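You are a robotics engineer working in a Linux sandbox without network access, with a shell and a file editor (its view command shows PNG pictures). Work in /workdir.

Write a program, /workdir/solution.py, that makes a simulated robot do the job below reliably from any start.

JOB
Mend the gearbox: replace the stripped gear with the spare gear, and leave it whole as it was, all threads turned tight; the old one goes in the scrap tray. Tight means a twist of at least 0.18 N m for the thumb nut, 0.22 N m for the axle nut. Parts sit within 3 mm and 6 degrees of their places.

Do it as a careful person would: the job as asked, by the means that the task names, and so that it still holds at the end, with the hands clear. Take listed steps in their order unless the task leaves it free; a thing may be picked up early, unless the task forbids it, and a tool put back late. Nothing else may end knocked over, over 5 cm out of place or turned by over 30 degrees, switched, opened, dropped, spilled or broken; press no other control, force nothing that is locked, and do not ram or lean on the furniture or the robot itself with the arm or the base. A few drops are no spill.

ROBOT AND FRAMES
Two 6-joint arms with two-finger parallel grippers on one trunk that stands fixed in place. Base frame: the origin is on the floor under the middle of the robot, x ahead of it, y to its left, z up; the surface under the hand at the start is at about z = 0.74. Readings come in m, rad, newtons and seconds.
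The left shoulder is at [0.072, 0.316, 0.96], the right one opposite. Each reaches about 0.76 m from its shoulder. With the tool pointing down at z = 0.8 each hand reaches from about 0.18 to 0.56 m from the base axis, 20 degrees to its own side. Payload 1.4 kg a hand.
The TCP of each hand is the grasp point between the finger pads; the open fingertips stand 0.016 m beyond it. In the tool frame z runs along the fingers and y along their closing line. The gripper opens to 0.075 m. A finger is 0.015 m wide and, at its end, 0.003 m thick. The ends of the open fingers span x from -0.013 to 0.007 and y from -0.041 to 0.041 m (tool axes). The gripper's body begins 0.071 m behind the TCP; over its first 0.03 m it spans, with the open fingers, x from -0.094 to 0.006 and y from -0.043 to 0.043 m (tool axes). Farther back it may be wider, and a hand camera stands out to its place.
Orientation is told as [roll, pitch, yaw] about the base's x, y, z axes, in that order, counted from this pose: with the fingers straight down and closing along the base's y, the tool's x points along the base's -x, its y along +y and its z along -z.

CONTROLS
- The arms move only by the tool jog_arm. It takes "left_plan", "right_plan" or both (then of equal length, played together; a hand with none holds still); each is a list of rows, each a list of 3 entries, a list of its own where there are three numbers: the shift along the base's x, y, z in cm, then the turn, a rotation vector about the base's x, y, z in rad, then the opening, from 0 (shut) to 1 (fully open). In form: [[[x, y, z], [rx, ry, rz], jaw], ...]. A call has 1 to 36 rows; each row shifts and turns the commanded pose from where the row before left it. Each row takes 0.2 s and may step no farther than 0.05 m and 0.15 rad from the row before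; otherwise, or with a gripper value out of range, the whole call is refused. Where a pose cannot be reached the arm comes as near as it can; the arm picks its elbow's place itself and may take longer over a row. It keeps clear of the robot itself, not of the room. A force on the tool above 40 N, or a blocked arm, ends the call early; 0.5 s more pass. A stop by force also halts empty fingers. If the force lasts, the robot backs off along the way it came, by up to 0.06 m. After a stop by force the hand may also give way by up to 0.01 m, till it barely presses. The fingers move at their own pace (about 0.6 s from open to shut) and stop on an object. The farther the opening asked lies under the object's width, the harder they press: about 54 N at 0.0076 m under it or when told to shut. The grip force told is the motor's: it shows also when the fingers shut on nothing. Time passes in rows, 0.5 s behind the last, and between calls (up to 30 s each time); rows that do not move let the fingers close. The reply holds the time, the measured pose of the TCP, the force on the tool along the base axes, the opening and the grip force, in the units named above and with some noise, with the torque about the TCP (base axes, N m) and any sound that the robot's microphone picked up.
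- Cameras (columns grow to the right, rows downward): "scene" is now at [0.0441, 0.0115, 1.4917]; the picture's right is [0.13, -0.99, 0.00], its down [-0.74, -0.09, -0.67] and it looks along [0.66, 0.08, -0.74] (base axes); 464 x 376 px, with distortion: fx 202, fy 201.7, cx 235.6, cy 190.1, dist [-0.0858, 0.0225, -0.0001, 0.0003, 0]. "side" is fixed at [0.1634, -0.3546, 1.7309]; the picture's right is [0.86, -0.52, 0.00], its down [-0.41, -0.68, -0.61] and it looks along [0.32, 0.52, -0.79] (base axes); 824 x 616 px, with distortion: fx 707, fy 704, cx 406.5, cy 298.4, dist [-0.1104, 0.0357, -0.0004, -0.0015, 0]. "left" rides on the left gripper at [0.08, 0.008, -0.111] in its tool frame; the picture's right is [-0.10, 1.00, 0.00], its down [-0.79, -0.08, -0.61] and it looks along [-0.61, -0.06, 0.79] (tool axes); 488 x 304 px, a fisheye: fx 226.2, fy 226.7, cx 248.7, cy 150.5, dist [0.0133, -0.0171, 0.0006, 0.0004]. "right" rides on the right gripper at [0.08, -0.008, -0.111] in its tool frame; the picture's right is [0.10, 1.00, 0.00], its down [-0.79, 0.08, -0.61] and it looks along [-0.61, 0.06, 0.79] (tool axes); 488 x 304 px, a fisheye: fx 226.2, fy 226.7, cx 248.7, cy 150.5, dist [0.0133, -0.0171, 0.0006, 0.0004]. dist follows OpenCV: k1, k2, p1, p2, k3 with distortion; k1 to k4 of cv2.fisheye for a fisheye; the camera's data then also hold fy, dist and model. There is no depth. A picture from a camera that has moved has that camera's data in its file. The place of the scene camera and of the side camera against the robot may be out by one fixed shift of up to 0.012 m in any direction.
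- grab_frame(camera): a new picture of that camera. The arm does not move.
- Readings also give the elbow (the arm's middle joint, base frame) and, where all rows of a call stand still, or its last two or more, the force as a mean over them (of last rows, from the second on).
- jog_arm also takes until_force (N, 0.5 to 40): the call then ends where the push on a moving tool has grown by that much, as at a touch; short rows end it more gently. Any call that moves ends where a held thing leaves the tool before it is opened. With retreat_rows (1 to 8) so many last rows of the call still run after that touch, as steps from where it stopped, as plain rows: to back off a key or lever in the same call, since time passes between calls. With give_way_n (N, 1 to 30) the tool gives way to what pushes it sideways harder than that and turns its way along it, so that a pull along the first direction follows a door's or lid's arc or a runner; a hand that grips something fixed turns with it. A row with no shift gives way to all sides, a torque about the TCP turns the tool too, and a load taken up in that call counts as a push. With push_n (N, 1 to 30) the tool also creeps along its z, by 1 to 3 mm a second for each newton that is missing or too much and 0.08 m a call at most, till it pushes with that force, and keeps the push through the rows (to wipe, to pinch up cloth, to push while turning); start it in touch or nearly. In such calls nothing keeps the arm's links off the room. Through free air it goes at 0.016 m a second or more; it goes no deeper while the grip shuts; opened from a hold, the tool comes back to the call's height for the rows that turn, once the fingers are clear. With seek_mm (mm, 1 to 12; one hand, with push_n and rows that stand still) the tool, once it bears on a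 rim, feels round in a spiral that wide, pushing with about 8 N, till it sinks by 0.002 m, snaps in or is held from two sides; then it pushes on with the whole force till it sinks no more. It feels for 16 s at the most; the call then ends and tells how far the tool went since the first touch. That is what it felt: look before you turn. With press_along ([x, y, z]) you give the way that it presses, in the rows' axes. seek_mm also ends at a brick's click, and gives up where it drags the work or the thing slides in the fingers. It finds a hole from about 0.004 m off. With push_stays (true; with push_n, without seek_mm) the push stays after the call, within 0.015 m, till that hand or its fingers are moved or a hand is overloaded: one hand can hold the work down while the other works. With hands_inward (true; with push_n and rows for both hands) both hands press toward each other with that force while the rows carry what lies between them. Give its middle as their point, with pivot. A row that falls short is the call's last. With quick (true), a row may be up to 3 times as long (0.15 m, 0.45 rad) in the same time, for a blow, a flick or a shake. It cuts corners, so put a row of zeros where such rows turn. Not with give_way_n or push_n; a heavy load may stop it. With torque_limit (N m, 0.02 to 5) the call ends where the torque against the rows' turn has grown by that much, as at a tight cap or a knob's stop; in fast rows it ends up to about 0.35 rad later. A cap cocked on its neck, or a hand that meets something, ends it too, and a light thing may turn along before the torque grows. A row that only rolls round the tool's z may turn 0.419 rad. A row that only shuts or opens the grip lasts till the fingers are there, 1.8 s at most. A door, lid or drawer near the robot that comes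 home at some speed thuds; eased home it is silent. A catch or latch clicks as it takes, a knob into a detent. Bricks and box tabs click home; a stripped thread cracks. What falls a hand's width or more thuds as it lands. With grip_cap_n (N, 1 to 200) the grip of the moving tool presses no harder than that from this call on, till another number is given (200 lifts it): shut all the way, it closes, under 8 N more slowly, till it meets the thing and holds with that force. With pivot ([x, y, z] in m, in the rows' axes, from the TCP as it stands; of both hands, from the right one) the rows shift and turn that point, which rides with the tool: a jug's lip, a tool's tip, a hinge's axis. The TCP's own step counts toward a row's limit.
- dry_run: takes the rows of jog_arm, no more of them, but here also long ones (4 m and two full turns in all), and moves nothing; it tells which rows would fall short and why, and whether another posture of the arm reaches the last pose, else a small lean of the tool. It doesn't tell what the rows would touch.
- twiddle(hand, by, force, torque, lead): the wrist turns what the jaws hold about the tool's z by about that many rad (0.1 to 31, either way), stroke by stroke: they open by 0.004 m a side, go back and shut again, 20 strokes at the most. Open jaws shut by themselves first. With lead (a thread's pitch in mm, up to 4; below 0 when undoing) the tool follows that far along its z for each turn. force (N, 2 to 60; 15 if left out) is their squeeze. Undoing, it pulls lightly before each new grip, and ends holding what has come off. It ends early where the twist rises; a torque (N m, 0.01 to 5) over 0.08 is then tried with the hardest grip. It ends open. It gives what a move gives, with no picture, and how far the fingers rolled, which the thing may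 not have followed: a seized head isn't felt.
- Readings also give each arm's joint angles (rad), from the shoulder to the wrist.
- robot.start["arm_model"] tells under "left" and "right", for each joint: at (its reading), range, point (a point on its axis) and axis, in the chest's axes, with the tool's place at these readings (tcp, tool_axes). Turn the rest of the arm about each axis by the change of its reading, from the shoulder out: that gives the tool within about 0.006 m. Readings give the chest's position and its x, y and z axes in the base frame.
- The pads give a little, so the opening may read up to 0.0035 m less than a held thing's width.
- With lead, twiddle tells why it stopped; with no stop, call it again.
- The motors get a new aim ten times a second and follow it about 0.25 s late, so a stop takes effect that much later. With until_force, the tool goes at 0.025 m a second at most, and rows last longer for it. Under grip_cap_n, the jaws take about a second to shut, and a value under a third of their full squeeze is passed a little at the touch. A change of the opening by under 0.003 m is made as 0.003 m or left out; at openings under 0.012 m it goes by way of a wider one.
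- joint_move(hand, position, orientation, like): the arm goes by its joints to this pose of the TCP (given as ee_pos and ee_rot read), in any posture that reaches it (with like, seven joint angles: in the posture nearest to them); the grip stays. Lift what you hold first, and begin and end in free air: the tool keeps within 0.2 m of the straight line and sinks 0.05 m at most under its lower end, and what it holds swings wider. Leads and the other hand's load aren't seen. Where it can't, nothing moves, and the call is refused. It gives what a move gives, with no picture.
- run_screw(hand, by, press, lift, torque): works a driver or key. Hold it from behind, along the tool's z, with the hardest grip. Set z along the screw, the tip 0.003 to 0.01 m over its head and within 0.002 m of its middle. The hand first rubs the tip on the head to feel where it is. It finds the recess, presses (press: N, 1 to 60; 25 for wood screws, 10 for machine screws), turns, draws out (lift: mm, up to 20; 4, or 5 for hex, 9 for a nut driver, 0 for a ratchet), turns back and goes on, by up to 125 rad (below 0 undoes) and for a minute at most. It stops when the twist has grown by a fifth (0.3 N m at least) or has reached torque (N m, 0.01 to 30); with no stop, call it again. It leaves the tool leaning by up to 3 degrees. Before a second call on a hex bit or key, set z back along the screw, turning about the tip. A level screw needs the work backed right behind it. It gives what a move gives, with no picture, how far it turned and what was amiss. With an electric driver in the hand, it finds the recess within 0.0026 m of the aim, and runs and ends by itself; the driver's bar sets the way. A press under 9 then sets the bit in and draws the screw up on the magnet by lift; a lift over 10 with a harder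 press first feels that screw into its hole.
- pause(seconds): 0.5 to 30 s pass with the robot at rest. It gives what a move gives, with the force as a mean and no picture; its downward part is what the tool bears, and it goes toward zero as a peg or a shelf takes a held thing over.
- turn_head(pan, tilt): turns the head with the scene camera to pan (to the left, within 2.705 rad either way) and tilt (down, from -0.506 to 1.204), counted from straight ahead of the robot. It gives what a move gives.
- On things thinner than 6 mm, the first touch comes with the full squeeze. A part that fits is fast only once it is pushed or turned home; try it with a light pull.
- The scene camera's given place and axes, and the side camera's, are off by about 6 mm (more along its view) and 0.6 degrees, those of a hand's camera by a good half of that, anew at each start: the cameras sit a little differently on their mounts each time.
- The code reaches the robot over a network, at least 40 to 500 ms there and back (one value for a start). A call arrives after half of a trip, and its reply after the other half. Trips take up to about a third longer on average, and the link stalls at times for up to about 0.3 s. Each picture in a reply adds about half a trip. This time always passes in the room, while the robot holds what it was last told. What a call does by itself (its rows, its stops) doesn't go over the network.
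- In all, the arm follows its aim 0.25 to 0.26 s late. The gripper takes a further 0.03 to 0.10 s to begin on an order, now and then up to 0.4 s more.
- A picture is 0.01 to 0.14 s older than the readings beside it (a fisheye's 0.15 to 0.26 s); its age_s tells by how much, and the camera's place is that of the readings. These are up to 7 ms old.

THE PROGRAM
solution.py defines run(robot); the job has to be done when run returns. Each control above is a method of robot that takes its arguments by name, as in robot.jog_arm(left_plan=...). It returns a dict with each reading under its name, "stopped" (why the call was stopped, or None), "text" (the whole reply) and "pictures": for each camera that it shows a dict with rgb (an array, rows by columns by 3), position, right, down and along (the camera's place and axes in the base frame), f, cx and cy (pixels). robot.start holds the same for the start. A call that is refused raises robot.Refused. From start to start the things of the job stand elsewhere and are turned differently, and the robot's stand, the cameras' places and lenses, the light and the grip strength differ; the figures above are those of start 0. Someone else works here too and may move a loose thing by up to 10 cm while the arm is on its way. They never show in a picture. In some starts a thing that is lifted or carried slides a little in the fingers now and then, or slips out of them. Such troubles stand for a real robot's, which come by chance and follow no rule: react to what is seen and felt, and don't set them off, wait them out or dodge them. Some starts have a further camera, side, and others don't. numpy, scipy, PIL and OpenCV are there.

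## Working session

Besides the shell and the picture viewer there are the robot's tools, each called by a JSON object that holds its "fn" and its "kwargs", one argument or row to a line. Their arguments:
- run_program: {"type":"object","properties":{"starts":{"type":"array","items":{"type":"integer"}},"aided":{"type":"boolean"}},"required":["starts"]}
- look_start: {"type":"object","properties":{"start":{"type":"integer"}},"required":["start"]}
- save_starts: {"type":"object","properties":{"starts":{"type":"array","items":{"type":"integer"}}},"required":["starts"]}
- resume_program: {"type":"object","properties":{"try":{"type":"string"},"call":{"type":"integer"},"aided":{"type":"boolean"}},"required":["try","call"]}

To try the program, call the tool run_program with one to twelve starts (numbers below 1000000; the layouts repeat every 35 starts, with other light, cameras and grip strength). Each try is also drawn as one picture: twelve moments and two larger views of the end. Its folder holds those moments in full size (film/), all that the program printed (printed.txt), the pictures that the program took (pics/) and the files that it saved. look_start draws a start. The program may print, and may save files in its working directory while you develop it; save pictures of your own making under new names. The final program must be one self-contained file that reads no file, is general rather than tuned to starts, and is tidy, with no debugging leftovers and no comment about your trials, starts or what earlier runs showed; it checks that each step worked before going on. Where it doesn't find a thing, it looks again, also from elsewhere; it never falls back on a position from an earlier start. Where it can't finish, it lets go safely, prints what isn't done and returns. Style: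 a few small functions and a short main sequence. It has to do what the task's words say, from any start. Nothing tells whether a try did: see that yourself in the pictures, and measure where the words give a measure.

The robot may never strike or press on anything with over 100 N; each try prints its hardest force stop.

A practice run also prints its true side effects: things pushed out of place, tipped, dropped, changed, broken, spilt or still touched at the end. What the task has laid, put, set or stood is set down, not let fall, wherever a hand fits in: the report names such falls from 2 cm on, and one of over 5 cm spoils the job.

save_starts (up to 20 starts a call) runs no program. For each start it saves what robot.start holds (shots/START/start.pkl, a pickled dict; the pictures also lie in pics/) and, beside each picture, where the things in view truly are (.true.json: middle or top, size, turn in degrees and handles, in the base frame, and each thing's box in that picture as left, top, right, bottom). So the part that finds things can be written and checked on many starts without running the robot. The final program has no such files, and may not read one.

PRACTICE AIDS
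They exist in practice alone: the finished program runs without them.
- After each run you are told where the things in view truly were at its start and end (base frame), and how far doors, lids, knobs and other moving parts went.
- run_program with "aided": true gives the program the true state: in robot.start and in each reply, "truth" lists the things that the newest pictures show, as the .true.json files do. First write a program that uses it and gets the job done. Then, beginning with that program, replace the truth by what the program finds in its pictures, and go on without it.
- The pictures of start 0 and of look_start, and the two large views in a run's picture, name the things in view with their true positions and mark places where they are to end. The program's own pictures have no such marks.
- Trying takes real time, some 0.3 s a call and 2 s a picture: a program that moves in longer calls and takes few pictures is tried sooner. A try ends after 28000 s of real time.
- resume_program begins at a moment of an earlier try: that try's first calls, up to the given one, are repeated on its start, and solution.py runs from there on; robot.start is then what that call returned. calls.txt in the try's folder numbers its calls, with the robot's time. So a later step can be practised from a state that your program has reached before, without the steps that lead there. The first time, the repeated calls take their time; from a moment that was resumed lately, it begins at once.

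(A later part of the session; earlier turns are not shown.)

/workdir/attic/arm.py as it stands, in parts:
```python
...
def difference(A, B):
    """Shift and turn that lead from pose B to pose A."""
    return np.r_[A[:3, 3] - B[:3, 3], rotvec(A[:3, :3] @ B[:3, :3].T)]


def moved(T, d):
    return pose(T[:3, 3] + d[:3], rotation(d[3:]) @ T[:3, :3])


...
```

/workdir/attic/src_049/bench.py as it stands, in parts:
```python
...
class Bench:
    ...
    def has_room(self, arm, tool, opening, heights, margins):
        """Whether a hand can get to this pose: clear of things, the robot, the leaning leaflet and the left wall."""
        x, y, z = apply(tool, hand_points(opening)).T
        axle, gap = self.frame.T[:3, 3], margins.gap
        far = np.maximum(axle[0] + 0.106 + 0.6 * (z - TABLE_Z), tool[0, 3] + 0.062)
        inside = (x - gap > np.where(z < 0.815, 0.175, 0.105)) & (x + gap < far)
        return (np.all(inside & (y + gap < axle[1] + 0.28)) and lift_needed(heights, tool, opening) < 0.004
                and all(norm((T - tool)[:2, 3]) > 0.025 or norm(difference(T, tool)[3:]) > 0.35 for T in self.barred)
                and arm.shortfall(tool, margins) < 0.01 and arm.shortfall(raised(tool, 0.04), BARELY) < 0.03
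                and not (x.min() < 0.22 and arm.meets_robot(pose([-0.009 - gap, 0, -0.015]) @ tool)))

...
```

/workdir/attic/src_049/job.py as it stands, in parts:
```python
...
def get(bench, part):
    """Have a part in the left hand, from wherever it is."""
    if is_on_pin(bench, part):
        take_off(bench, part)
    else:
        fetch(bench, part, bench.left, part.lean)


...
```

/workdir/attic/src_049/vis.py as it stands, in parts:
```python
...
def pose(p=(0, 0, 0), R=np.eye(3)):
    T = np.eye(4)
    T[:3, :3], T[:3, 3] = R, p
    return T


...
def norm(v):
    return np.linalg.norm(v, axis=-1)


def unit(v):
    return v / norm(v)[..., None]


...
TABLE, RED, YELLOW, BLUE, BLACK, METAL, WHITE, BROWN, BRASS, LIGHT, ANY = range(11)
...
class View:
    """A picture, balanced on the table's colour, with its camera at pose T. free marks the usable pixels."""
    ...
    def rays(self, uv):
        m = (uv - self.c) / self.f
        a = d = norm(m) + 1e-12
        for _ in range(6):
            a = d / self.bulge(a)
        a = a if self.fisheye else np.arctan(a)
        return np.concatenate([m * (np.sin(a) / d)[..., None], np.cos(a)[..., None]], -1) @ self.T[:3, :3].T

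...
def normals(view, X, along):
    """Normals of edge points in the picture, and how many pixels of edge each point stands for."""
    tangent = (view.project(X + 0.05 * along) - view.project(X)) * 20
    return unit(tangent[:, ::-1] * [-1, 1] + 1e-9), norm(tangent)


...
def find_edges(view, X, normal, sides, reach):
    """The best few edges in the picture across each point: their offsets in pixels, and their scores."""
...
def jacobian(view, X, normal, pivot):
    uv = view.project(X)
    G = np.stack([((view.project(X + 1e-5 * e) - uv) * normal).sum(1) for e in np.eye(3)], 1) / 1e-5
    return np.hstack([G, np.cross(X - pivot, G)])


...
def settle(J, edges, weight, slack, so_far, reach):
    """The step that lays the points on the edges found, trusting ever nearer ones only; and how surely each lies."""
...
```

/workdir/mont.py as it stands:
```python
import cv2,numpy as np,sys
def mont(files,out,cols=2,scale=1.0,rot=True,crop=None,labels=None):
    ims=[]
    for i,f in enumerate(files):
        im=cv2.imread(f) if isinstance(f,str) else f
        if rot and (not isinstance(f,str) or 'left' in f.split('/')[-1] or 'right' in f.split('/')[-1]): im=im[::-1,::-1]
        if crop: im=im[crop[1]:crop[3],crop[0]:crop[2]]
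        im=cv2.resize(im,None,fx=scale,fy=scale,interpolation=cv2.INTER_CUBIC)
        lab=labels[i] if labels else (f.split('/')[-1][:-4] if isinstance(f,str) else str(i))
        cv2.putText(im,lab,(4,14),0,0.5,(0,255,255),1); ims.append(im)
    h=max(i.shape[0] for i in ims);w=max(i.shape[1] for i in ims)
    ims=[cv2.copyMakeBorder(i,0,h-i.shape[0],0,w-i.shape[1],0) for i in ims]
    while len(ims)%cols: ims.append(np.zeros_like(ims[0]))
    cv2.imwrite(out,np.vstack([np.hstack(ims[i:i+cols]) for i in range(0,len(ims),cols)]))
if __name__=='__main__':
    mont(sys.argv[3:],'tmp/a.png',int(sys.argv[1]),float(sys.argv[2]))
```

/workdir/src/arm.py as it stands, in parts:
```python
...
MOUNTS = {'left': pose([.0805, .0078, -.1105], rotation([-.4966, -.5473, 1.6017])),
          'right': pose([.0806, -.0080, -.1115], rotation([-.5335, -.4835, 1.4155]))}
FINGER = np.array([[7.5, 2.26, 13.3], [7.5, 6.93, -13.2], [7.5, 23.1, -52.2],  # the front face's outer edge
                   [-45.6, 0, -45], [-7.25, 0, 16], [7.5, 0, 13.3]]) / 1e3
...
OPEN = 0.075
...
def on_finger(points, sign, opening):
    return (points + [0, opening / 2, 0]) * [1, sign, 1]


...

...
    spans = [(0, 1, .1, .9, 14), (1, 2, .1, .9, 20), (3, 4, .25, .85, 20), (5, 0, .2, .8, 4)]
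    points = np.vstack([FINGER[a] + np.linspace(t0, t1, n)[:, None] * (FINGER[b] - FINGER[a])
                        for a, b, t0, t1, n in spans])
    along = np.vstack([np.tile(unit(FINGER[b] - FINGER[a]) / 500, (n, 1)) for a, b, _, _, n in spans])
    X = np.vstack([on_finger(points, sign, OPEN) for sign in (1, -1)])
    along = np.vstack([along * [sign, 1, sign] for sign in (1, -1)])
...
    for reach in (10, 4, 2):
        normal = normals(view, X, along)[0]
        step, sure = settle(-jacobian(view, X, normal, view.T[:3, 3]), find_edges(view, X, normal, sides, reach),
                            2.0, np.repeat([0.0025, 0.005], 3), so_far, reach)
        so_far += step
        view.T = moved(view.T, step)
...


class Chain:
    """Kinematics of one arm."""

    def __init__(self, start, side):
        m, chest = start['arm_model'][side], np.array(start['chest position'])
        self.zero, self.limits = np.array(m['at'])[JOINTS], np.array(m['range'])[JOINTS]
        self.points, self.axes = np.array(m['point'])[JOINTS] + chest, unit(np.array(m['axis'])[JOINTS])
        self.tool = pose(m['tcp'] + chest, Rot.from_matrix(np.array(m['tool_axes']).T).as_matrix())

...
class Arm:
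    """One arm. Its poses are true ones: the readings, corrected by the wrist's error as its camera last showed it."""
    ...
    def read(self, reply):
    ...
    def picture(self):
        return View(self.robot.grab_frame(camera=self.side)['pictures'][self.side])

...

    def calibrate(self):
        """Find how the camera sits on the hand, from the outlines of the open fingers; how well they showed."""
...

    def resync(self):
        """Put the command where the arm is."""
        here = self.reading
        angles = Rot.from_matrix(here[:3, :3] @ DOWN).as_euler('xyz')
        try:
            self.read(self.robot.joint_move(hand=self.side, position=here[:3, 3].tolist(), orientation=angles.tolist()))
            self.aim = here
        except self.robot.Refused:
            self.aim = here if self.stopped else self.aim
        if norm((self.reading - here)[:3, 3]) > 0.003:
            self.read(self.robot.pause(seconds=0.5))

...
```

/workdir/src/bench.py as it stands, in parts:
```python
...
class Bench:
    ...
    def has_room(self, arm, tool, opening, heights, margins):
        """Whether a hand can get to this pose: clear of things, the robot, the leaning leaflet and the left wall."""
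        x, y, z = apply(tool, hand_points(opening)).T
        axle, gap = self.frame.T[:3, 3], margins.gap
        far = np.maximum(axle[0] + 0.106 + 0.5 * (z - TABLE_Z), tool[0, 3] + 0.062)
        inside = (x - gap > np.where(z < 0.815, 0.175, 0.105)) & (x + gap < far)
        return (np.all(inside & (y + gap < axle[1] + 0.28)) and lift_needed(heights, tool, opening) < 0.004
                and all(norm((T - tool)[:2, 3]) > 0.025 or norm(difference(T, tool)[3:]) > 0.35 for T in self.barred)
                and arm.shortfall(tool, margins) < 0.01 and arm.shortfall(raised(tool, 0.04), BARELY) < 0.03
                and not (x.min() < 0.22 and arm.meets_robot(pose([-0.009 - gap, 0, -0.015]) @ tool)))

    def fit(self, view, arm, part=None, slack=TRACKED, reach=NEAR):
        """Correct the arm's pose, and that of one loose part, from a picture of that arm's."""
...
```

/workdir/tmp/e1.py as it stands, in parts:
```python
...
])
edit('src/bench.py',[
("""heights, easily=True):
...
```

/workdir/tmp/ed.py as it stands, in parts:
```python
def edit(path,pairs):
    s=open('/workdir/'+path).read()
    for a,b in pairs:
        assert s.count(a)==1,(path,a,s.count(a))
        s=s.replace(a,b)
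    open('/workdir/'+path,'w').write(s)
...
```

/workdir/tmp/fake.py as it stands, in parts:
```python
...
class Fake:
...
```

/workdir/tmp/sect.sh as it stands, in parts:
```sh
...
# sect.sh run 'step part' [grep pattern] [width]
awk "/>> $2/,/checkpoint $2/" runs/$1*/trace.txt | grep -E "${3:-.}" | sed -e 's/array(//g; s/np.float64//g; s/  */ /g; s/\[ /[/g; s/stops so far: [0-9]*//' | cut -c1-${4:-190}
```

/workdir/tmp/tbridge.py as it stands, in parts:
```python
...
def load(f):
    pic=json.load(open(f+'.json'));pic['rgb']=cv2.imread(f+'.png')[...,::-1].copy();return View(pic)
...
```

View /workdir/tmp/a.png

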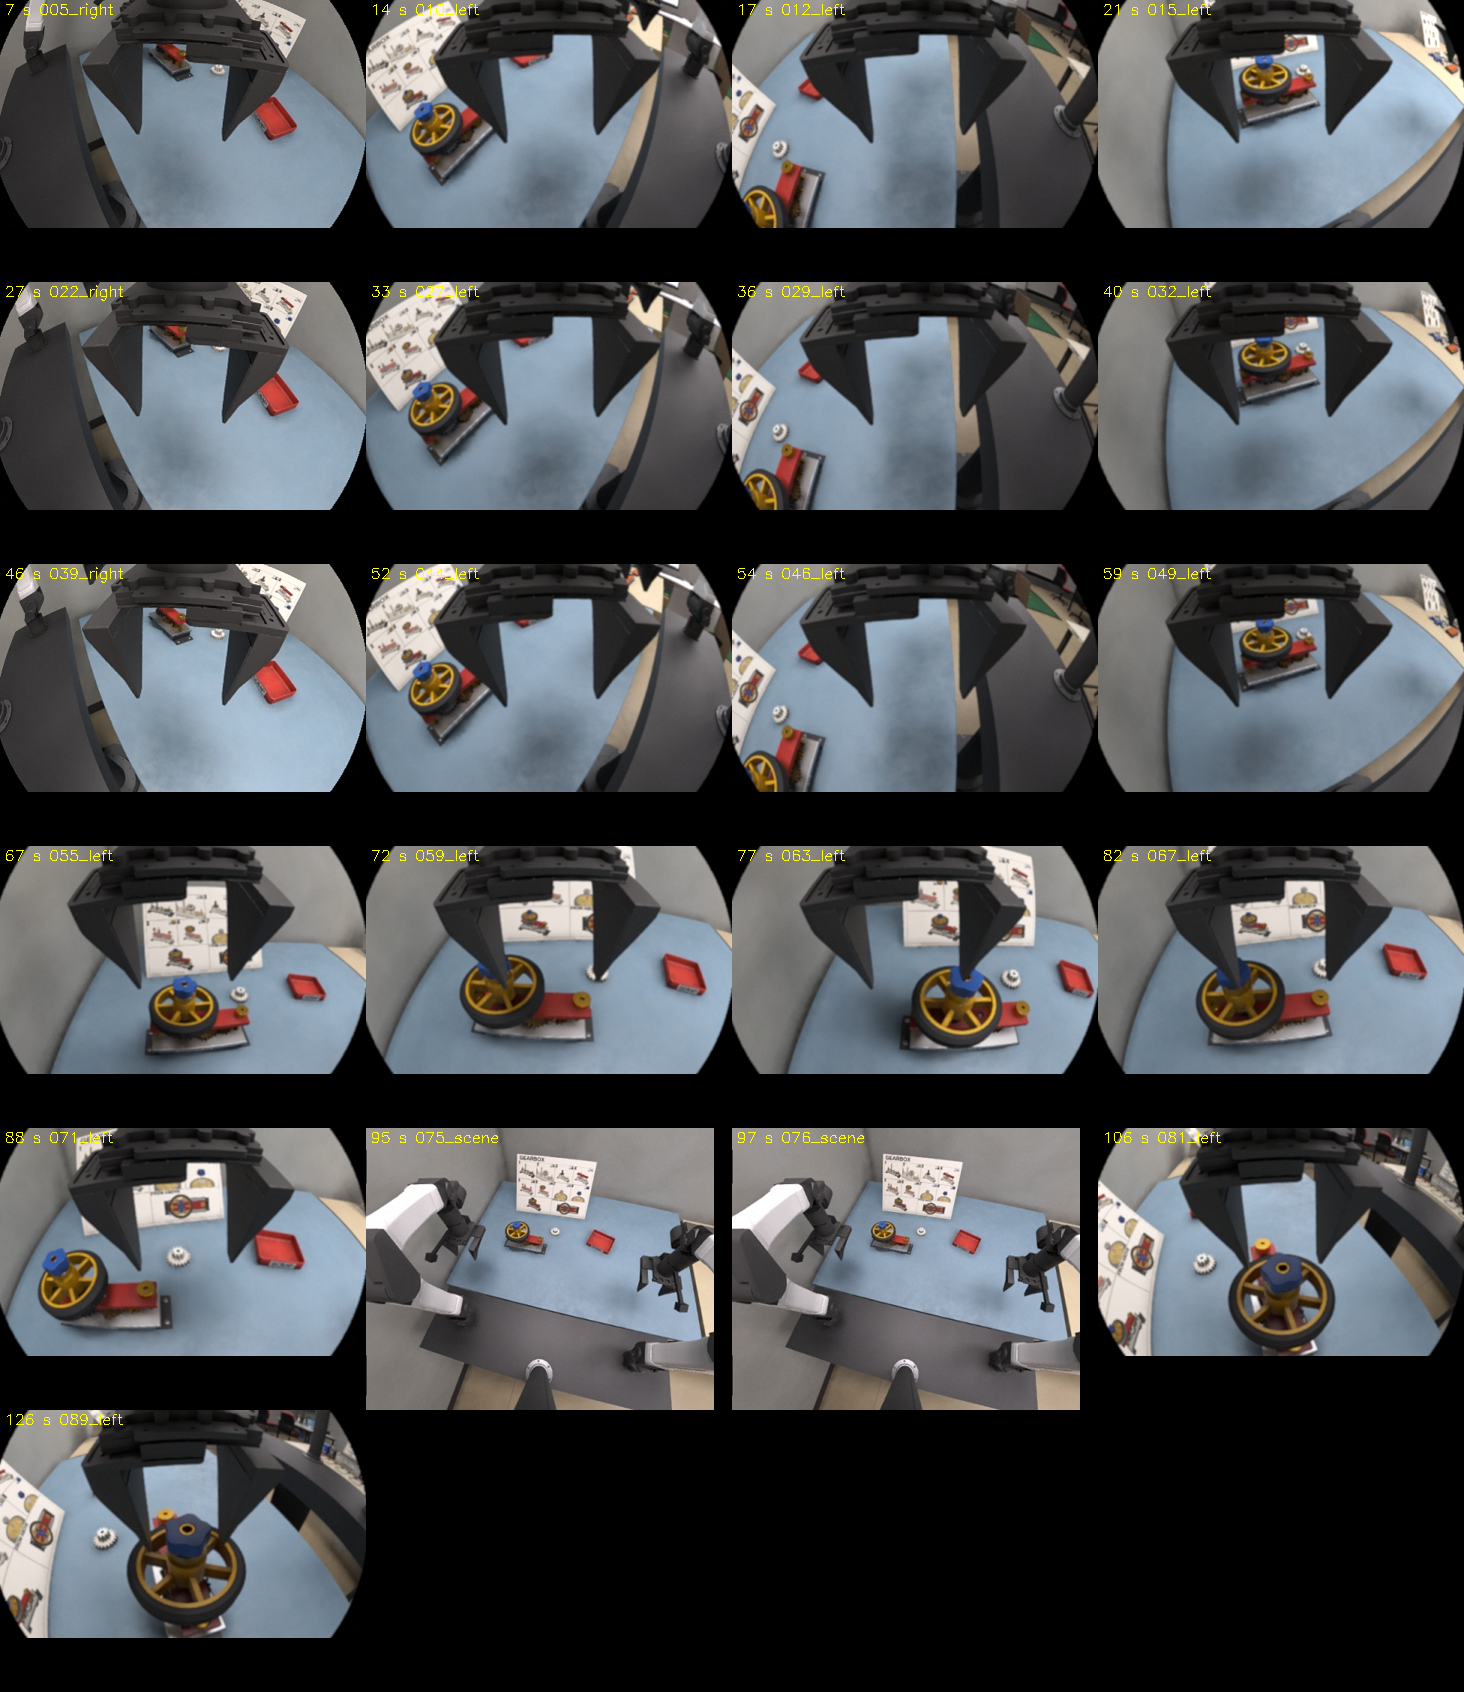

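```bash
cd /workdir/tmp && python3 - <<'E'
from ed import *
edit('src/bench.py',[('0.106 + 0.6 * (z','0.106 + 0.5 * (z')])
s=open('/workdir/src/arm.py').read()
i=s.index('    def calibrate(self):');j=s.index('    def resync(self):')
new='''    def calibrate(self):
        """Find how the camera sits on the hand, from the outlines of the open fingers; how well they showed."""
        view, nominal = self.picture(), MOUNTS[self.side]
        shifts = product((0, -0.005, 0.005), (0, -0.005, 0.005), (0, -0.007, 0.007))
        found, self.mount = max((fit_fingers(view, nominal @ pose(shift)) for shift in shifts), key=lambda fit: fit[0])
        found, self.mount = fit_fingers(view, self.mount)
        return found

'''
s=s[:i]+new+s[j:]
k=s.index('class Chain:')
s=s[:k]+'''def fit_fingers(view, T):
    """Lay the open fingers' outlines on a hand's picture, from the camera pose T; how well both show, and that pose."""
    spans = [(0, 1, .1, .9, 14), (1, 2, .1, .9, 20), (3, 4, .25, .85, 20), (5, 0, .2, .8, 4)]
    points = np.vstack([FINGER[a] + np.linspace(t0, t1, n)[:, None] * (FINGER[b] - FINGER[a])
                        for a, b, t0, t1, n in spans])
    along = np.vstack([np.tile(unit(FINGER[b] - FINGER[a]) / 500, (n, 1)) for a, b, _, _, n in spans])
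    X = np.vstack([on_finger(points, sign, OPEN) for sign in (1, -1)])
    along = np.vstack([along * [sign, 1, sign] for sign in (1, -1)])
    view.T, sides, so_far = T, np.tile([[LIGHT], [BLACK]], len(X)), np.zeros(6)
    for reach in (10, 4, 2):
        normal = normals(view, X, along)[0]
        step, sure = settle(-jacobian(view, X, normal, view.T[:3, 3]), find_edges(view, X, normal, sides, reach),
                            2.0, np.repeat([0.0025, 0.005], 3), so_far, reach)
        so_far += step
        view.T = moved(view.T, step)
    return min(half.mean() for half in np.split(sure, 2)), view.T


'''+s[k:]
open('/workdir/src/arm.py','w').write(s)
E
cat > tcal2.py <<'E'
from unaided import *
import time,arm as A
rows=[];t0=time.time()
for d in sorted(g for r in sys.argv[1:] for g in glob.glob(f'/workdir/runs/{r}*')):
    run=d.split('/')[-1]
    for side in('left','right'):
        names=sorted((f.split('/')[-1][:-4] for f in glob.glob(f'{d}/pics/*_{side}.png')),key=lambda s:int(s.split('_')[0]))
        for n in names[1:10 if '214' in run and side=='left' else 2]:
            rob=Fake();rob.pic=picture(run,n);a=Arm(rob,side);f0,T0=fit_fingers(a.picture(),MOUNTS[side]);f=a.calibrate()
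            d1=difference(a.mount,MOUNTS[side])*1e3;rows.append(np.r_[MOUNTS[side][:3,:3].T@d1[:3],d1[3:],difference(a.mount,T0)*1e3])
            if f<.75 or abs(f-f0)>.05 or norm(rows[-1][6:9])>1: print(run,n,'%.2f -> %.2f'%(f0,f),d1,'change',rows[-1][6:])
rows=np.array(rows);print(len(rows),'sd in camera axes',rows[:,:6].std(0),'max',abs(rows[:,:6]).max(0),'median change',np.median(abs(rows[:,6:]),0),'s each',(time.time()-t0)/len(rows))
E
python3 tcal2.py 037 040 041 042 046 047 049
```

```text
040_start146 010_left 0.74 -> 0.75 [-4.8  0.5  5.3 -4.8  1.8 -1.1] change [-0.1 -0.3  0.  -1.4  0.6 -1.4]
040_start149 010_left 0.66 -> 0.66 [-1.   2.2 -0.9 -6.9  2.6 -0.2] change [-0.1 -0.3 -0.2 -2.2  1.4 -1.2]
040_start151 010_left 0.74 -> 0.74 [-2.3  0.9 -1.5  1.9  6.1  0.3] change [-0.2  0.1 -0.1  0.6  1.8  0.6]
042_start170 005_right 0.01 -> 0.90 [-3.7  7.2  4.8 -3.3  5.2 -2.5] change [-4.2  2.   6.3 -1.3  4.7  1.5]
046_start181 010_left 0.70 -> 0.70 [-1.1 -1.4 -2.4 -2.  10.  -0.4] change [-0.3  0.1 -0.4  0.   3.6  0.8]
046_start184 010_left 0.69 -> 0.69 [ 2.5 -0.9 -5.4  1.2 -1.6 -4. ] change [ 0.1 -0.4 -0.2 -0.9 -0.1 -2.3]
046_start190 010_left 0.68 -> 0.69 [-1.7  0.2 -4.9 -3.   1.4  0.5] change [-0.  -0.2 -0.2 -1.   0.7 -0.9]
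047_start194 010_left 0.76 -> 0.75 [ 0.3 -1.8 -2.7  5.6 -0.   2.3] change [-0.1  0.4 -0.1  1.7  0.6  1.8]
049_start214 010_left 0.01 -> 0.84 [-6.6  5.1  4.6 -0.1  1.2  0.3] change [-4.5  1.7  6.8  1.7  4.1  0.7]
049_start214 012_left 0.04 -> 0.76 [-6.7  5.2  4.6  0.7  2.1  0.3] change [-4.9  1.8  7.   2.3  5.5  0.4]
049_start214 015_left 0.01 -> 0.85 [-6.6  5.1  4.6 -0.8  1.2  0.6] change [-4.6  1.7  6.9  0.8  4.3  1.1]
049_start214 027_left 0.01 -> 0.84 [-6.6  4.8  4.6 -1.   1.1 -1.2] change [-4.5  1.5  6.8  0.7  4.  -0.6]
049_start214 029_left 0.04 -> 0.76 [-6.7  5.2  4.6  0.8  1.7  0.5] change [-5.1  1.9  7.5  2.2  5.3  0.6]
049_start214 032_left 0.01 -> 0.83 [-6.6  5.1  4.6 -0.6  1.   0.6] change [-4.3  1.6  6.4  0.8  4.1  1.2]
049_start214 044_left 0.01 -> 0.85 [-6.6  5.1  4.5 -0.2  1.8  0.2] change [-4.6  1.7  6.8  1.6  4.7  0.7]
049_start214 046_left 0.04 -> 0.76 [-6.7  5.2  4.6  0.8  2.2  0.5] change [-5.   1.9  7.2  2.2  5.7  0.7]
176 sd in camera axes [2.4 2.  3.7 3.5 3.1 2.7] max [ 6.8  4.5 10.3  8.7 10.   8. ] median change [0.1 0.3 0.1 1.  0.8 1.3] s each 0.4082009778781371
```

```bash
cd /workdir/tmp && python3 - <<'E'
from ed import *
edit('src/arm.py',[('''def fit_fingers(view, T):
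    """Lay the open fingers' outlines on a hand's picture, from the camera pose T; how well both show, and that pose."""
''','''def fit_fingers(view, nominal, shift):
    """Fit a hand's camera to its open fingers, beginning shift off its nominal pose; how well both show, and the pose."""
'''),
('''    view.T, sides, so_far = T, np.tile([[LIGHT], [BLACK]], len(X)), np.zeros(6)
''','''    view.T, sides = nominal @ pose(shift), np.tile([[LIGHT], [BLACK]], len(X))
    so_far = difference(view.T, nominal)
'''),
('''        view, nominal = self.picture(), MOUNTS[self.side]
        shifts = product((0, -0.005, 0.005), (0, -0.005, 0.005), (0, -0.007, 0.007))
        found, self.mount = max((fit_fingers(view, nominal @ pose(shift)) for shift in shifts), key=lambda fit: fit[0])
        found, self.mount = fit_fingers(view, self.mount)
''','''        view, shifts = self.picture(), product((0, -0.005, 0.005), (0, -0.005, 0.005), (0, -0.008, 0.008))
        fits = [fit_fingers(view, MOUNTS[self.side], shift) for shift in shifts]
        found, self.mount = max(fits, key=lambda fit: fit[0])
''')])
edit('tmp/tcal2.py',[('fit_fingers(a.picture(),MOUNTS[side])','fit_fingers(a.picture(),MOUNTS[side],(0,0,0))')])
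E
python3 tcal2.py 037 040 041 042 046 047 049 | tail -12
cat > tleaf.py <<'E'
from unaided import *
for s in range(35):
    p=json.load(open(f'/workdir/shots/{s}/pics/000_scene.json'));p['rgb']=np.array(Image.open(f'/workdir/shots/{s}/pics/000_scene.png').convert('RGB'));V=View(p)
    a=[t['centre'] for f in glob.glob(f'/workdir/shots/{s}/pics/*.true.json') for t in json.load(open(f)) if t['name'] in('axle nut','drive wheel')][0]
    rgb=V.rgb;white=(rgb[...,1]>140)&(np.log(rgb[...,2]+1)-np.log(rgb[...,0]+1)<.12)&(np.log(rgb[...,2]+1)-np.log(rgb[...,0]+1)>-.2)
    L,n=ndimage.label(ndimage.binary_opening(ndimage.binary_closing(white,np.ones((3,3))),np.ones((4,4))));best=None
    for k in range(1,n+1):
        ij=np.argwhere(L==k)
        if len(ij)<500: continue
        r=V.rays(ij[:,::-1].astype(float));X=V.T[:3,3]+r*((.74-V.T[2,3])/np.minimum(r[:,2],-.01))[:,None]
        if .5<np.percentile(X[:,0],1)<.95 and -.3<np.median(X[:,1])<.8 and(best is None or len(ij)>len(best)): best=X
    print(s,a[:2],None if best is None else (best[best[:,0].argmin(),:2]-a[:2]).round(3).tolist(),end=' | ')
E
python3 tleaf.py
```

```text
046_start181 010_left 0.70 -> 0.71 [-0.8 -1.4 -2.1 -2.1  6.4 -1.2] change [ 0.   0.  -0.  -0.  -0.   0.1]
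046_start184 010_left 0.69 -> 0.69 [ 2.5 -0.5 -5.2  2.2 -1.6 -1.6] change [ 0.   0.   0.   0.1 -0.  -0. ]
046_start190 010_left 0.68 -> 0.69 [-1.7  0.4 -4.7 -1.6  0.8  1.2] change [-0.   0.   0.   0.4  0.1 -0.2]
049_start214 010_left 0.01 -> 0.84 [-6.5  4.7  4.4 -1.5  0.9 -2. ] change [-4.4  1.3  6.6  0.3  3.8 -1.6]
049_start214 012_left 0.04 -> 0.77 [-6.5  4.8  4.5 -1.   1.1 -2.2] change [-4.7  1.4  6.9  0.7  4.5 -2.1]
049_start214 015_left 0.01 -> 0.85 [-6.4  4.7  4.4 -2.2  0.8 -1.5] change [-4.5  1.3  6.8 -0.6  3.9 -1.1]
049_start214 027_left 0.01 -> 0.84 [-6.5  4.7  4.4 -1.5  0.8 -2. ] change [-4.4  1.3  6.6  0.3  3.7 -1.4]
049_start214 029_left 0.04 -> 0.77 [-6.5  4.8  4.5 -0.8  1.  -2. ] change [-4.9  1.5  7.3  0.5  4.5 -1.9]
049_start214 032_left 0.01 -> 0.83 [-6.4  4.7  4.4 -2.   0.8 -1.6] change [-4.2  1.3  6.2 -0.6  3.9 -1. ]
049_start214 044_left 0.01 -> 0.85 [-6.5  4.7  4.4 -1.6  0.7 -2. ] change [-4.4  1.3  6.7  0.1  3.6 -1.5]
049_start214 046_left 0.04 -> 0.77 [-6.5  4.8  4.5 -0.9  1.1 -2. ] change [-4.9  1.5  7.2  0.6  4.6 -1.9]
176 sd in camera axes [2.3 1.9 3.7 2.7 2.3 1.9] max [ 6.9  4.4 10.1  7.4  6.4  5.4] median change [0. 0. 0. 0. 0. 0.] s each 0.34350117363713006Traceback (most recent call last):
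  File "/workdir/tmp/tleaf.py", line 4, in <module>
    a=[t['centre'] for f in glob.glob(f'/workdir/shots/{s}/pics/*.true.json') for t in json.load(open(f)) if t['name'] in('axle nut','drive wheel')][0]
                                                                                                             ~^^^^^^^^
TypeError: string indices must be integers, not 'str'
```

```bash
cd /workdir && f(){ sed -e 's/array(//g; s/np.float64//g; s/  */ /g; s/\[ /[/g; s/stops so far: [0-9]*//' | cut -c1-$1; }; n=$(grep -n "DROP output gear" runs/049_start213/trace.txt | cut -d: -f1); awk -v n=$n 'NR>=n && NR<n+110' runs/049_start213/trace.txt | grep -v " fit " | f 260 | head -75
```

```text
Trouble (mine): DROP output gear at [-84.4 -28.4 97.7] w 0
458 t1221 move l tcp [-85.3 -28. 141.5] yaw 33 miss [33.3 10.8 25.4] F [1.1 1. -0.6] w 0.0 
Trouble: the output gear left the fingers.
>> free_hands
460 t1223 grip 40 w 40.0 tcp [-85.4 -27.7 141.5] yaw 33 
>> put_aside output gear
462 t1228 move l tcp [-40.9 -40.4 197.7] yaw 0 miss [-0.9 -0.4 -2.3] F [-4.1 -0.5 -0.1] w 75.1 
<< height_on_pin None cpu 1.4
>> fetch output gear
>> stray_poses output gear
>> inspect output gear
465 t1234 move l tcp [-91. -37.4 115.4] yaw 53 miss [1.1 0.7 3.2] F [2.9 -0.1 0.2] w 75.1 
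468 t1240 move l tcp [-95.3 -23.4 118.2] yaw -27 miss [0.5 -1. 1.2] F [2.5 1. -0.9] w 75.1 
<< inspect False None [([258., 341., 761.]), 21.0, 109)]
472 t1244 move l tcp [-92.5 -22.6 126.4] yaw -27 miss [0.6 -0.8 2.1] F [0.1 -0.4 -0.8] w 75.1 
473 t1248 move l tcp [-20.5 -1.4 218.4] yaw 0 miss [-0.5 -1.4 -1.6] F [-4.2 -1.4 -1.9] w 75.1 
477 t1255 move l tcp [29.8 -80.5 218.9] yaw 86 miss [-0.2 -0.5 -1.1] F [-3.2 -0.2 -2.1] w 75.1 
481 t1263 move l tcp [-119.9 -150.1 223.6] yaw -29 miss [0.1 -0.1 3.6] F [2.5 0.3 0.9] w 75.1 
485 t1268 move l tcp [-178.9 -101.6 222.4] yaw -0 miss [1.1 -1.6 2.4] F [2.1 -0.6 0.4] w 75.1 
489 t1274 move l tcp [-151.3 48.9 216.5] yaw 46 miss [-1.3 -1.1 -3.5] F [-2.2 -1.2 -2. ] w 75.1 
493 t1283 move l tcp [29.8 79.1 219.2] yaw -86 miss [-0.2 -0.9 -0.8] F [-3.5 -0.9 -2. ] w 75.1 
497 t1288 move l tcp [-167.2 80.6 226.2] yaw -85 miss [2.8 0.6 6.2] F [2.3 1.6 1.1] w 75.1 
>> inspect output gear
510 t1304 move l tcp [-219.7 -46.5 121.7] yaw 23 miss [14.2 31.9 3.4] F [-0.4 0.8 -0.4] w 75.1 
Trouble: the left arm was stopped: out of reach.
>> free_hands
>> put_aside output gear
513 t1310 move l tcp [-41.1 -40.6 198. ] yaw -0 miss [-1.1 -0.6 -2. ] F [-3.4 -0.2 -2.2] w 75.1 
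<< height_on_pin None cpu 1.4
>> fetch output gear
>> stray_poses output gear
517 t1315 move l tcp [-18.1 -0. 216.4] yaw 0 miss [1.9 -0. -3.6] F [-1.2 -0.2 -0.3] w 75.1 
521 t1322 move l tcp [29.6 -80.5 218.6] yaw 86 miss [-0.4 -0.5 -1.4] F [-4.6 0.5 -1.8] w 75.1 
525 t1331 move l tcp [-119.7 -150.9 223.1] yaw -29 miss [0.3 -0.9 3.1] F [2.3 0.4 0.7] w 75.1 
529 t1335 move l tcp [-178.4 -100.8 223.8] yaw 0 miss [1.6 -0.8 3.8] F [2.1 -0.3 1. ] w 75.1 
533 t1341 move l tcp [-151.4 49. 218.1] yaw 46 miss [-1.4 -1. -1.9] F [-2.7 -2.2 -0.7] w 75.1 
537 t1350 move l tcp [29.4 80.1 218.9] yaw -86 miss [-0.6 0.1 -1.1] F [-3.2 -1.5 -2. ] w 75.1 
541 t1355 move l tcp [-169.3 80.1 223.7] yaw -85 miss [0.7 0.1 3.7] F [2.3 0.5 0.9] w 75.1 
>> inspect output gear
553 t1369 move l tcp [-237.5 -64.5 121.4] yaw -30 miss [2.9 -0.3 2.9] F [0.9 1.3 1. ] w 75.1 
556 t1373 move l tcp [-232.3 -64. 117.3] yaw -3 miss [-3.9 19. -1.3] F [-1.3 -0.7 0.5] w 75.1 left hand out of reach, approached as far as the arm can: row 9 (row 9: the arm would meet the robot's body; short by 0.001 m and 0.087 rad)
Trouble: the left arm was stopped: out of reach.
>> free_hands
>> put_aside output gear
558 t1378 move l tcp [-32.9 -33.1 199.6] yaw 2 miss [7.1 6.9 -0.4] F [-4. -0.2 -1.6] w 75.1 
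<< height_on_pin None cpu 1.6
>> fetch output gear
>> stray_poses output gear
562 t1384 move l tcp [-21.6 -0.8 217. ] yaw 0 miss [-1.6 -0.8 -3. ] F [-3.9 -1.6 -1.7] w 75.1 
566 t1391 move l tcp [28.8 -78.8 219.8] yaw 86 miss [-1.2 1.2 -0.2] F [-5. 0.6 -1.4] w 75.1 
570 t1399 move l tcp [-122.2 -149.3 221.8] yaw -29 miss [-2.2 0.7 1.8] F [3. 0.5 0.4] w 75.1 
574 t1404 move l tcp [-180. -100.9 223.6] yaw -0 miss [0. -0.9 3.6] F [3.7 -0.5 0.2] w 75.1 
578 t1409 move l tcp [-150.3 50.6 216.9] yaw 46 miss [-0.3 0.6 -3.1] F [-1.1 -2.3 -1.4] w 75.1 
582 t1418 move l tcp [29.9 80. 219.4] yaw -86 miss [-0.1 -0. -0.6] F [-5.3 -0.8 -1.4] w 75.1 
586 t1424 move l tcp [-169.3 80.2 224. ] yaw -85 miss [0.7 0.2 4. ] F [1.9 0.8 0.9] w 75.1 
>> inspect output gear
598 t1437 move l tcp [-237.2 -63.3 121.5] yaw -30 miss [2.6 0.3 3.2] F [1.8 1.6 0.4] w 75.1 
601 t1442 move l tcp [-229.3 -57.2 122.2] yaw -76 miss [2.8 0.6 3.9] F [1.5 1.6 0.1] w 75.1 
<< inspect True cpu 9.2 [224.8 327.1 776.2] up [88. 33. -34.] yaw 9 [([258., 341., 761.]), 21.0, 109)]
<< makeshift left [260.7 340.6 770.6] yaw 21 lean -34 w 24 False 
604 t1458 move l tcp [-195.1 -59. 101. ] yaw 21 miss [2.4 -0.5 -2.3] F [-2.7 -0.3 0. ] w 43.0 
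605 t1460 move l tcp [-198.7 -58.9 93.1] yaw 21 miss [-1.3 -0.4 0.6] F [0.9 -0.8 1.4] w 43.0 
<< sight True 
<< hover_over left [261.1 339.8 770.6] yaw 21 lean -34 w 24 False 
609 t1466 move l tcp [-196.8 -63.7 91. ] yaw 20 miss [0.2 -4.5 60.4] F [0.1 -0.1 -0.7] w 43.0 the left forearm leant on something, up to 6 N | hardest press of base, trunk or arm so far: 41 N | 
Trouble: the left arm was stopped: stopped in row 16 (left hand): the arm was blocked (forearm on something outside); the commanded pose is now the measured one.
>> free_hands
>> put_aside output gear
>> fetch output gear
>> stray_poses output gear
>> inspect output gear
614 t1471 move l tcp [-193.6 -62. 104.9] yaw 20 miss [3. 2. 1.5] F [0.3 0.8 -1.4] w 75.1 hardest press of base, trunk or arm so far: 41 N | 
615 t1475 move l tcp [-223.8 -59.5 127.7] yaw -30 miss [4.6 1.1 3. ] F [2.9 -1.6 1.1] w 75.1 hardest press of base, trunk or arm so far: 41 N | 
618 t1480 move l tcp [-217.9 -55.5 128.4] yaw -76 miss [2.7 -0.8 3.7] F [0.2 0.7 -1. ] w 75.1 hardest press of base, trunk or arm so far: 41 N | 
<< inspect True cpu 9.6 [224.8 326.8 776.8] up [88. 34. -34.] yaw 10 [([258., 341., 761.]), 21.0, 109)]
```

```bash
cd /workdir && sed -i "s/for t in json.load(open(f)) if/for t in json.load(open(f))['things'] if/" tmp/tleaf.py; (cd tmp; python3 tleaf.py); echo; f(){ sed -e 's/array(//g; s/np.float64//g; s/  */ /g; s/\[ /[/g; s/stops so far: [0-9]*//' | cut -c1-$1; }; echo 214; grep -v " fit " runs/049_start214/trace.txt | grep -B9 -A3 "arm was blocked" | f 250; echo; grep -l "leant on\|hardest press" runs/0{33,34,40,41,46,49}*/trace.txt; grep -h "leant on" runs/0{33,34,40,41,46,49}*/trace.txt | f 220; echo 215;  grep -v " fit " runs/049_start215/trace.txt | grep -B10 -A6 "fingers missed" | f 230; grep -n "force" runs/049_start215/trace.txt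 | head -3 | f 300
```

```text
0 [0.507, 0.35] [0.26, -0.306] | 1 [0.457, 0.35] [0.18, -0.328] | 2 [0.457, 0.35] [0.226, -0.05] | 3 [0.457, 0.4] [0.212, 0.106] | 4 [0.507, 0.25] [0.263, 0.067] | 5 [0.457, 0.35] [0.288, -0.178] | 6 [0.457, 0.25] [0.167, -0.14] | 7 [0.457, 0.35] [0.319, -0.294] | 8 [0.507, 0.25] [0.288, 0.121] | 9 [0.507, 0.15] [0.302, -0.053] | 10 [0.457, 0.35] [0.262, 0.143] | 11 [0.507, 0.25] [0.304, -0.389] | 12 [0.457, 0.3] [0.315, -0.028] | 13 [0.507, 0.25] [0.245, 0.056] | 14 [0.457, 0.3] [0.179, -0.035] | 15 [0.457, 0.25] [0.28, -0.291] | 16 [0.507, 0.3] [0.242, -0.367] | 17 [0.457, 0.25] [0.219, -0.231] | 18 [0.507, 0.35] [0.233, 0.008] | 19 [0.457, 0.3] [0.243, -0.234] | 20 [0.507, 0.3] [0.207, 0.041] | 21 [0.457, 0.35] [0.275, -0.019] | 22 [0.507, 0.3] [0.258, -0.086] | 23 [0.507, 0.25] [0.262, 0.095] | 24 [0.507, 0.25] [0.139, -0.028] | 25 [0.457, 0.35] [0.184, -0.267] | 26 [0.507, 0.25] [0.207, -0.22] | 27 [0.507, 0.25] [0.164, 0.044] | 28 [0.507, 0.25] [0.293, -0.321] | 29 [0.507, 0.25] [0.244, -0.248] | 30 [0.457, 0.3] [0.269, -0.044] | 31 [0.457, 0.35] [0.126, 0.115] | 32 [0.507, 0.3] [0.195, 0.1] | 33 [0.457, 0.3] [0.205, -0.262] | 34 [0.457, 0.3] [0.244, -0.331] | 
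214
749 t1028 nudge [2.7 0.5] tcp [-141.7 -46.9 17.1] yaw -21
750 t1029 nudge [2.8 0.7] tcp [-141.8 -47.1 17.1] yaw -22
751 t1030 grip 0 w 25.2 tcp [-140.9 -46.1 17.4] yaw -21 
752 t1032 move l at [376.1 201.8 783.2] miss [3. -1.1 3.6] F [-0.4 -0.6 -3.2] w 25.2 
 hold near thumb nut 43/0.67 [-3.3 -0.6 7.4] [726.8 6.4] at [376. 201.2 783.4] -120 [([507., 298., 821.]), -90.0, 0), ([372., 203., 776.]), 160.0, 179)]
>> park
<< free_spot [326.2 204.2 755.5] up [-80. -58. -16.] yaw -97 cpu 4.8
760 t1042 move l at [378.4 200.2 807.7] miss [2.3 -1. 4. ] F [-0.2 1. -3.1] w 25.2 
762 t1048 move l at [346.8 206.3 804.5] miss [19.5 1.7 1.9] F [0.4 -0.1 0.3] w 25.2 
Trouble: the left arm was stopped: stopped in row 21 (left hand): the arm was blocked; the commanded pose is now the measured one.
>> free_hands
>> park
<< free_spot [362.9 253.1 755.5] up [-41. 90. -16.] yaw 161 cpu 5.5

runs/049_start213/trace.txt
609 t1466 move l tcp [-196.8 -63.7 91. ] yaw 20 miss [0.2 -4.5 60.4] F [0.1 -0.1 -0.7] w 43.0 the left forearm leant on something, up to 6 N | hardest press of base, trunk or arm so far: 41 N | 
215
110 t282 move l tcp [-99.7 -96.6 103.5] yaw -50 miss [1. -1.4 1.2] F [0.4 0.9 -1.8] w 54.0 
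111 t286 move l tcp [-89.5 -72.1 98. ] yaw 12 miss [-2.8 0.6 -4.1] F [0.5 0.7 1.8] w 54.0 
112 t289 move l tcp [-90.5 -71.5 48.8] yaw 12 miss [-3.8 1.2 -4.2] F [0.5 1.5 1.9] w 54.0 
<< sight True 
<< hover_over left [373.9 279.2 758. ] yaw 12 lean 47 w 36 False cpu 1.1
115 t293 move l tcp [-88. -70.6 17.3] yaw 12 miss [-5.1 0.1 -0.7] F [-15.8 -1.5 22.4] w 53.7 
116 t295 move l tcp [-88.1 -72.6 17.1] yaw 11 miss [-5.2 -1.9 -0.9] F [-14.8 2.2 20.7] w 53.7 
117 t297 move l tcp [-88.1 -71. 17.3] yaw 12 miss [-5.2 -0.3 -0.7] F [-13.9 0.8 20.1] w 53.7 
118 t298 grip 0 w 45.9 tcp [-83.8 -71.5 17.8] yaw 12 , the hardest at 40 N | stopped in row 1 (left hand): the force on the tool passed its limit at 40 N (the readings are from after the s
119 t298 grip 54 w 54.0 tcp [-83.9 -71.7 17.8] yaw 12 , the hardest at 40 N
Trouble: the fingers missed the axle nut.
>> free_hands
>> put_aside axle nut
>> fetch axle nut
>> stray_poses axle nut
>> inspect axle nut
122 t303 move l tcp [-81.2 -71.9 107.2] yaw 12 miss [2.7 -0.2 4.8] F [-0.8 0.5 -3. ] w 74.8 , the hardest at 40 N
94:118 t298 grip 0 w 45.9 tcp [-83.8 -71.5 17.8] yaw 12 , the hardest at 40 N | stopped in row 1 (left hand): the force on the tool passed its limit at 40 N (the readings are from after the s
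```

```bash
cd /workdir && python3 - <<'E'
import sys;sys.path.insert(0,'tmp')
from fake import *
log,views=load('049_start213')
for k in (605,608,609): 
    if k in log: r=log[k][3];print(k,log[k][1],{a:r.get(a) for a in('left_elbow','left_joint angles','left_ee_pos','left_ee_rot')})
print(log[max(log)][3]['text'][-400:])
E
python3 -c "
from mont import mont
import glob
mont(sorted(glob.glob('runs/049_start213/film/*'))[:12],'tmp/a.png',4,0.8)"
```

```text
605 jog_arm {'left_elbow': [0.234, 0.352, 1.1691], 'left_joint angles': [-0.288, 0.66, 0.0, 1.861, 1.23, 1.443, 0.072], 'left_ee_pos': [0.2593, 0.3335, 0.8339], 'left_ee_rot': [-0.078, 0.616, 0.375]}
608 jog_arm {'left_elbow': [0.2348, 0.352, 1.1691], 'left_joint angles': [-0.288, 0.66, 0.0, 1.862, 1.225, 1.45, 0.105], 'left_ee_pos': [0.2599, 0.3335, 0.8325], 'left_ee_rot': [-0.047, 0.614, 0.413]}
609 joint_move {'left_elbow': [0.2342, 0.3511, 1.1689], 'left_joint angles': [-0.286, 0.658, 0.0, 1.862, 1.225, 1.45, 0.105], 'left_ee_pos': [0.2599, 0.3331, 0.833], 'left_ee_rot': [-0.049, 0.614, 0.413]}
rce: [0.0, 0.4, -0.5]
right_torque: [0.01, 0.0, -0.02]
right_width: 0.0452
right_gripper_force: 0.1
right_joint angles: [-0.066, 0.059, 0.0, 1.874, 1.216, 1.578, -0.056]
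right_elbow: [0.095, -0.302, 1.224]
chest position: [0.0, -0.0001, 0.9599]
chest axes: [[1.0, 0.0, 0.0], [0.0, 1.0, 0.0], [0.0, 0.0, 1.0]]
head pan, tilt: [0.0, 1.0]
hardest press of base, trunk or arm so far: 41 N
stops so far: 1
```

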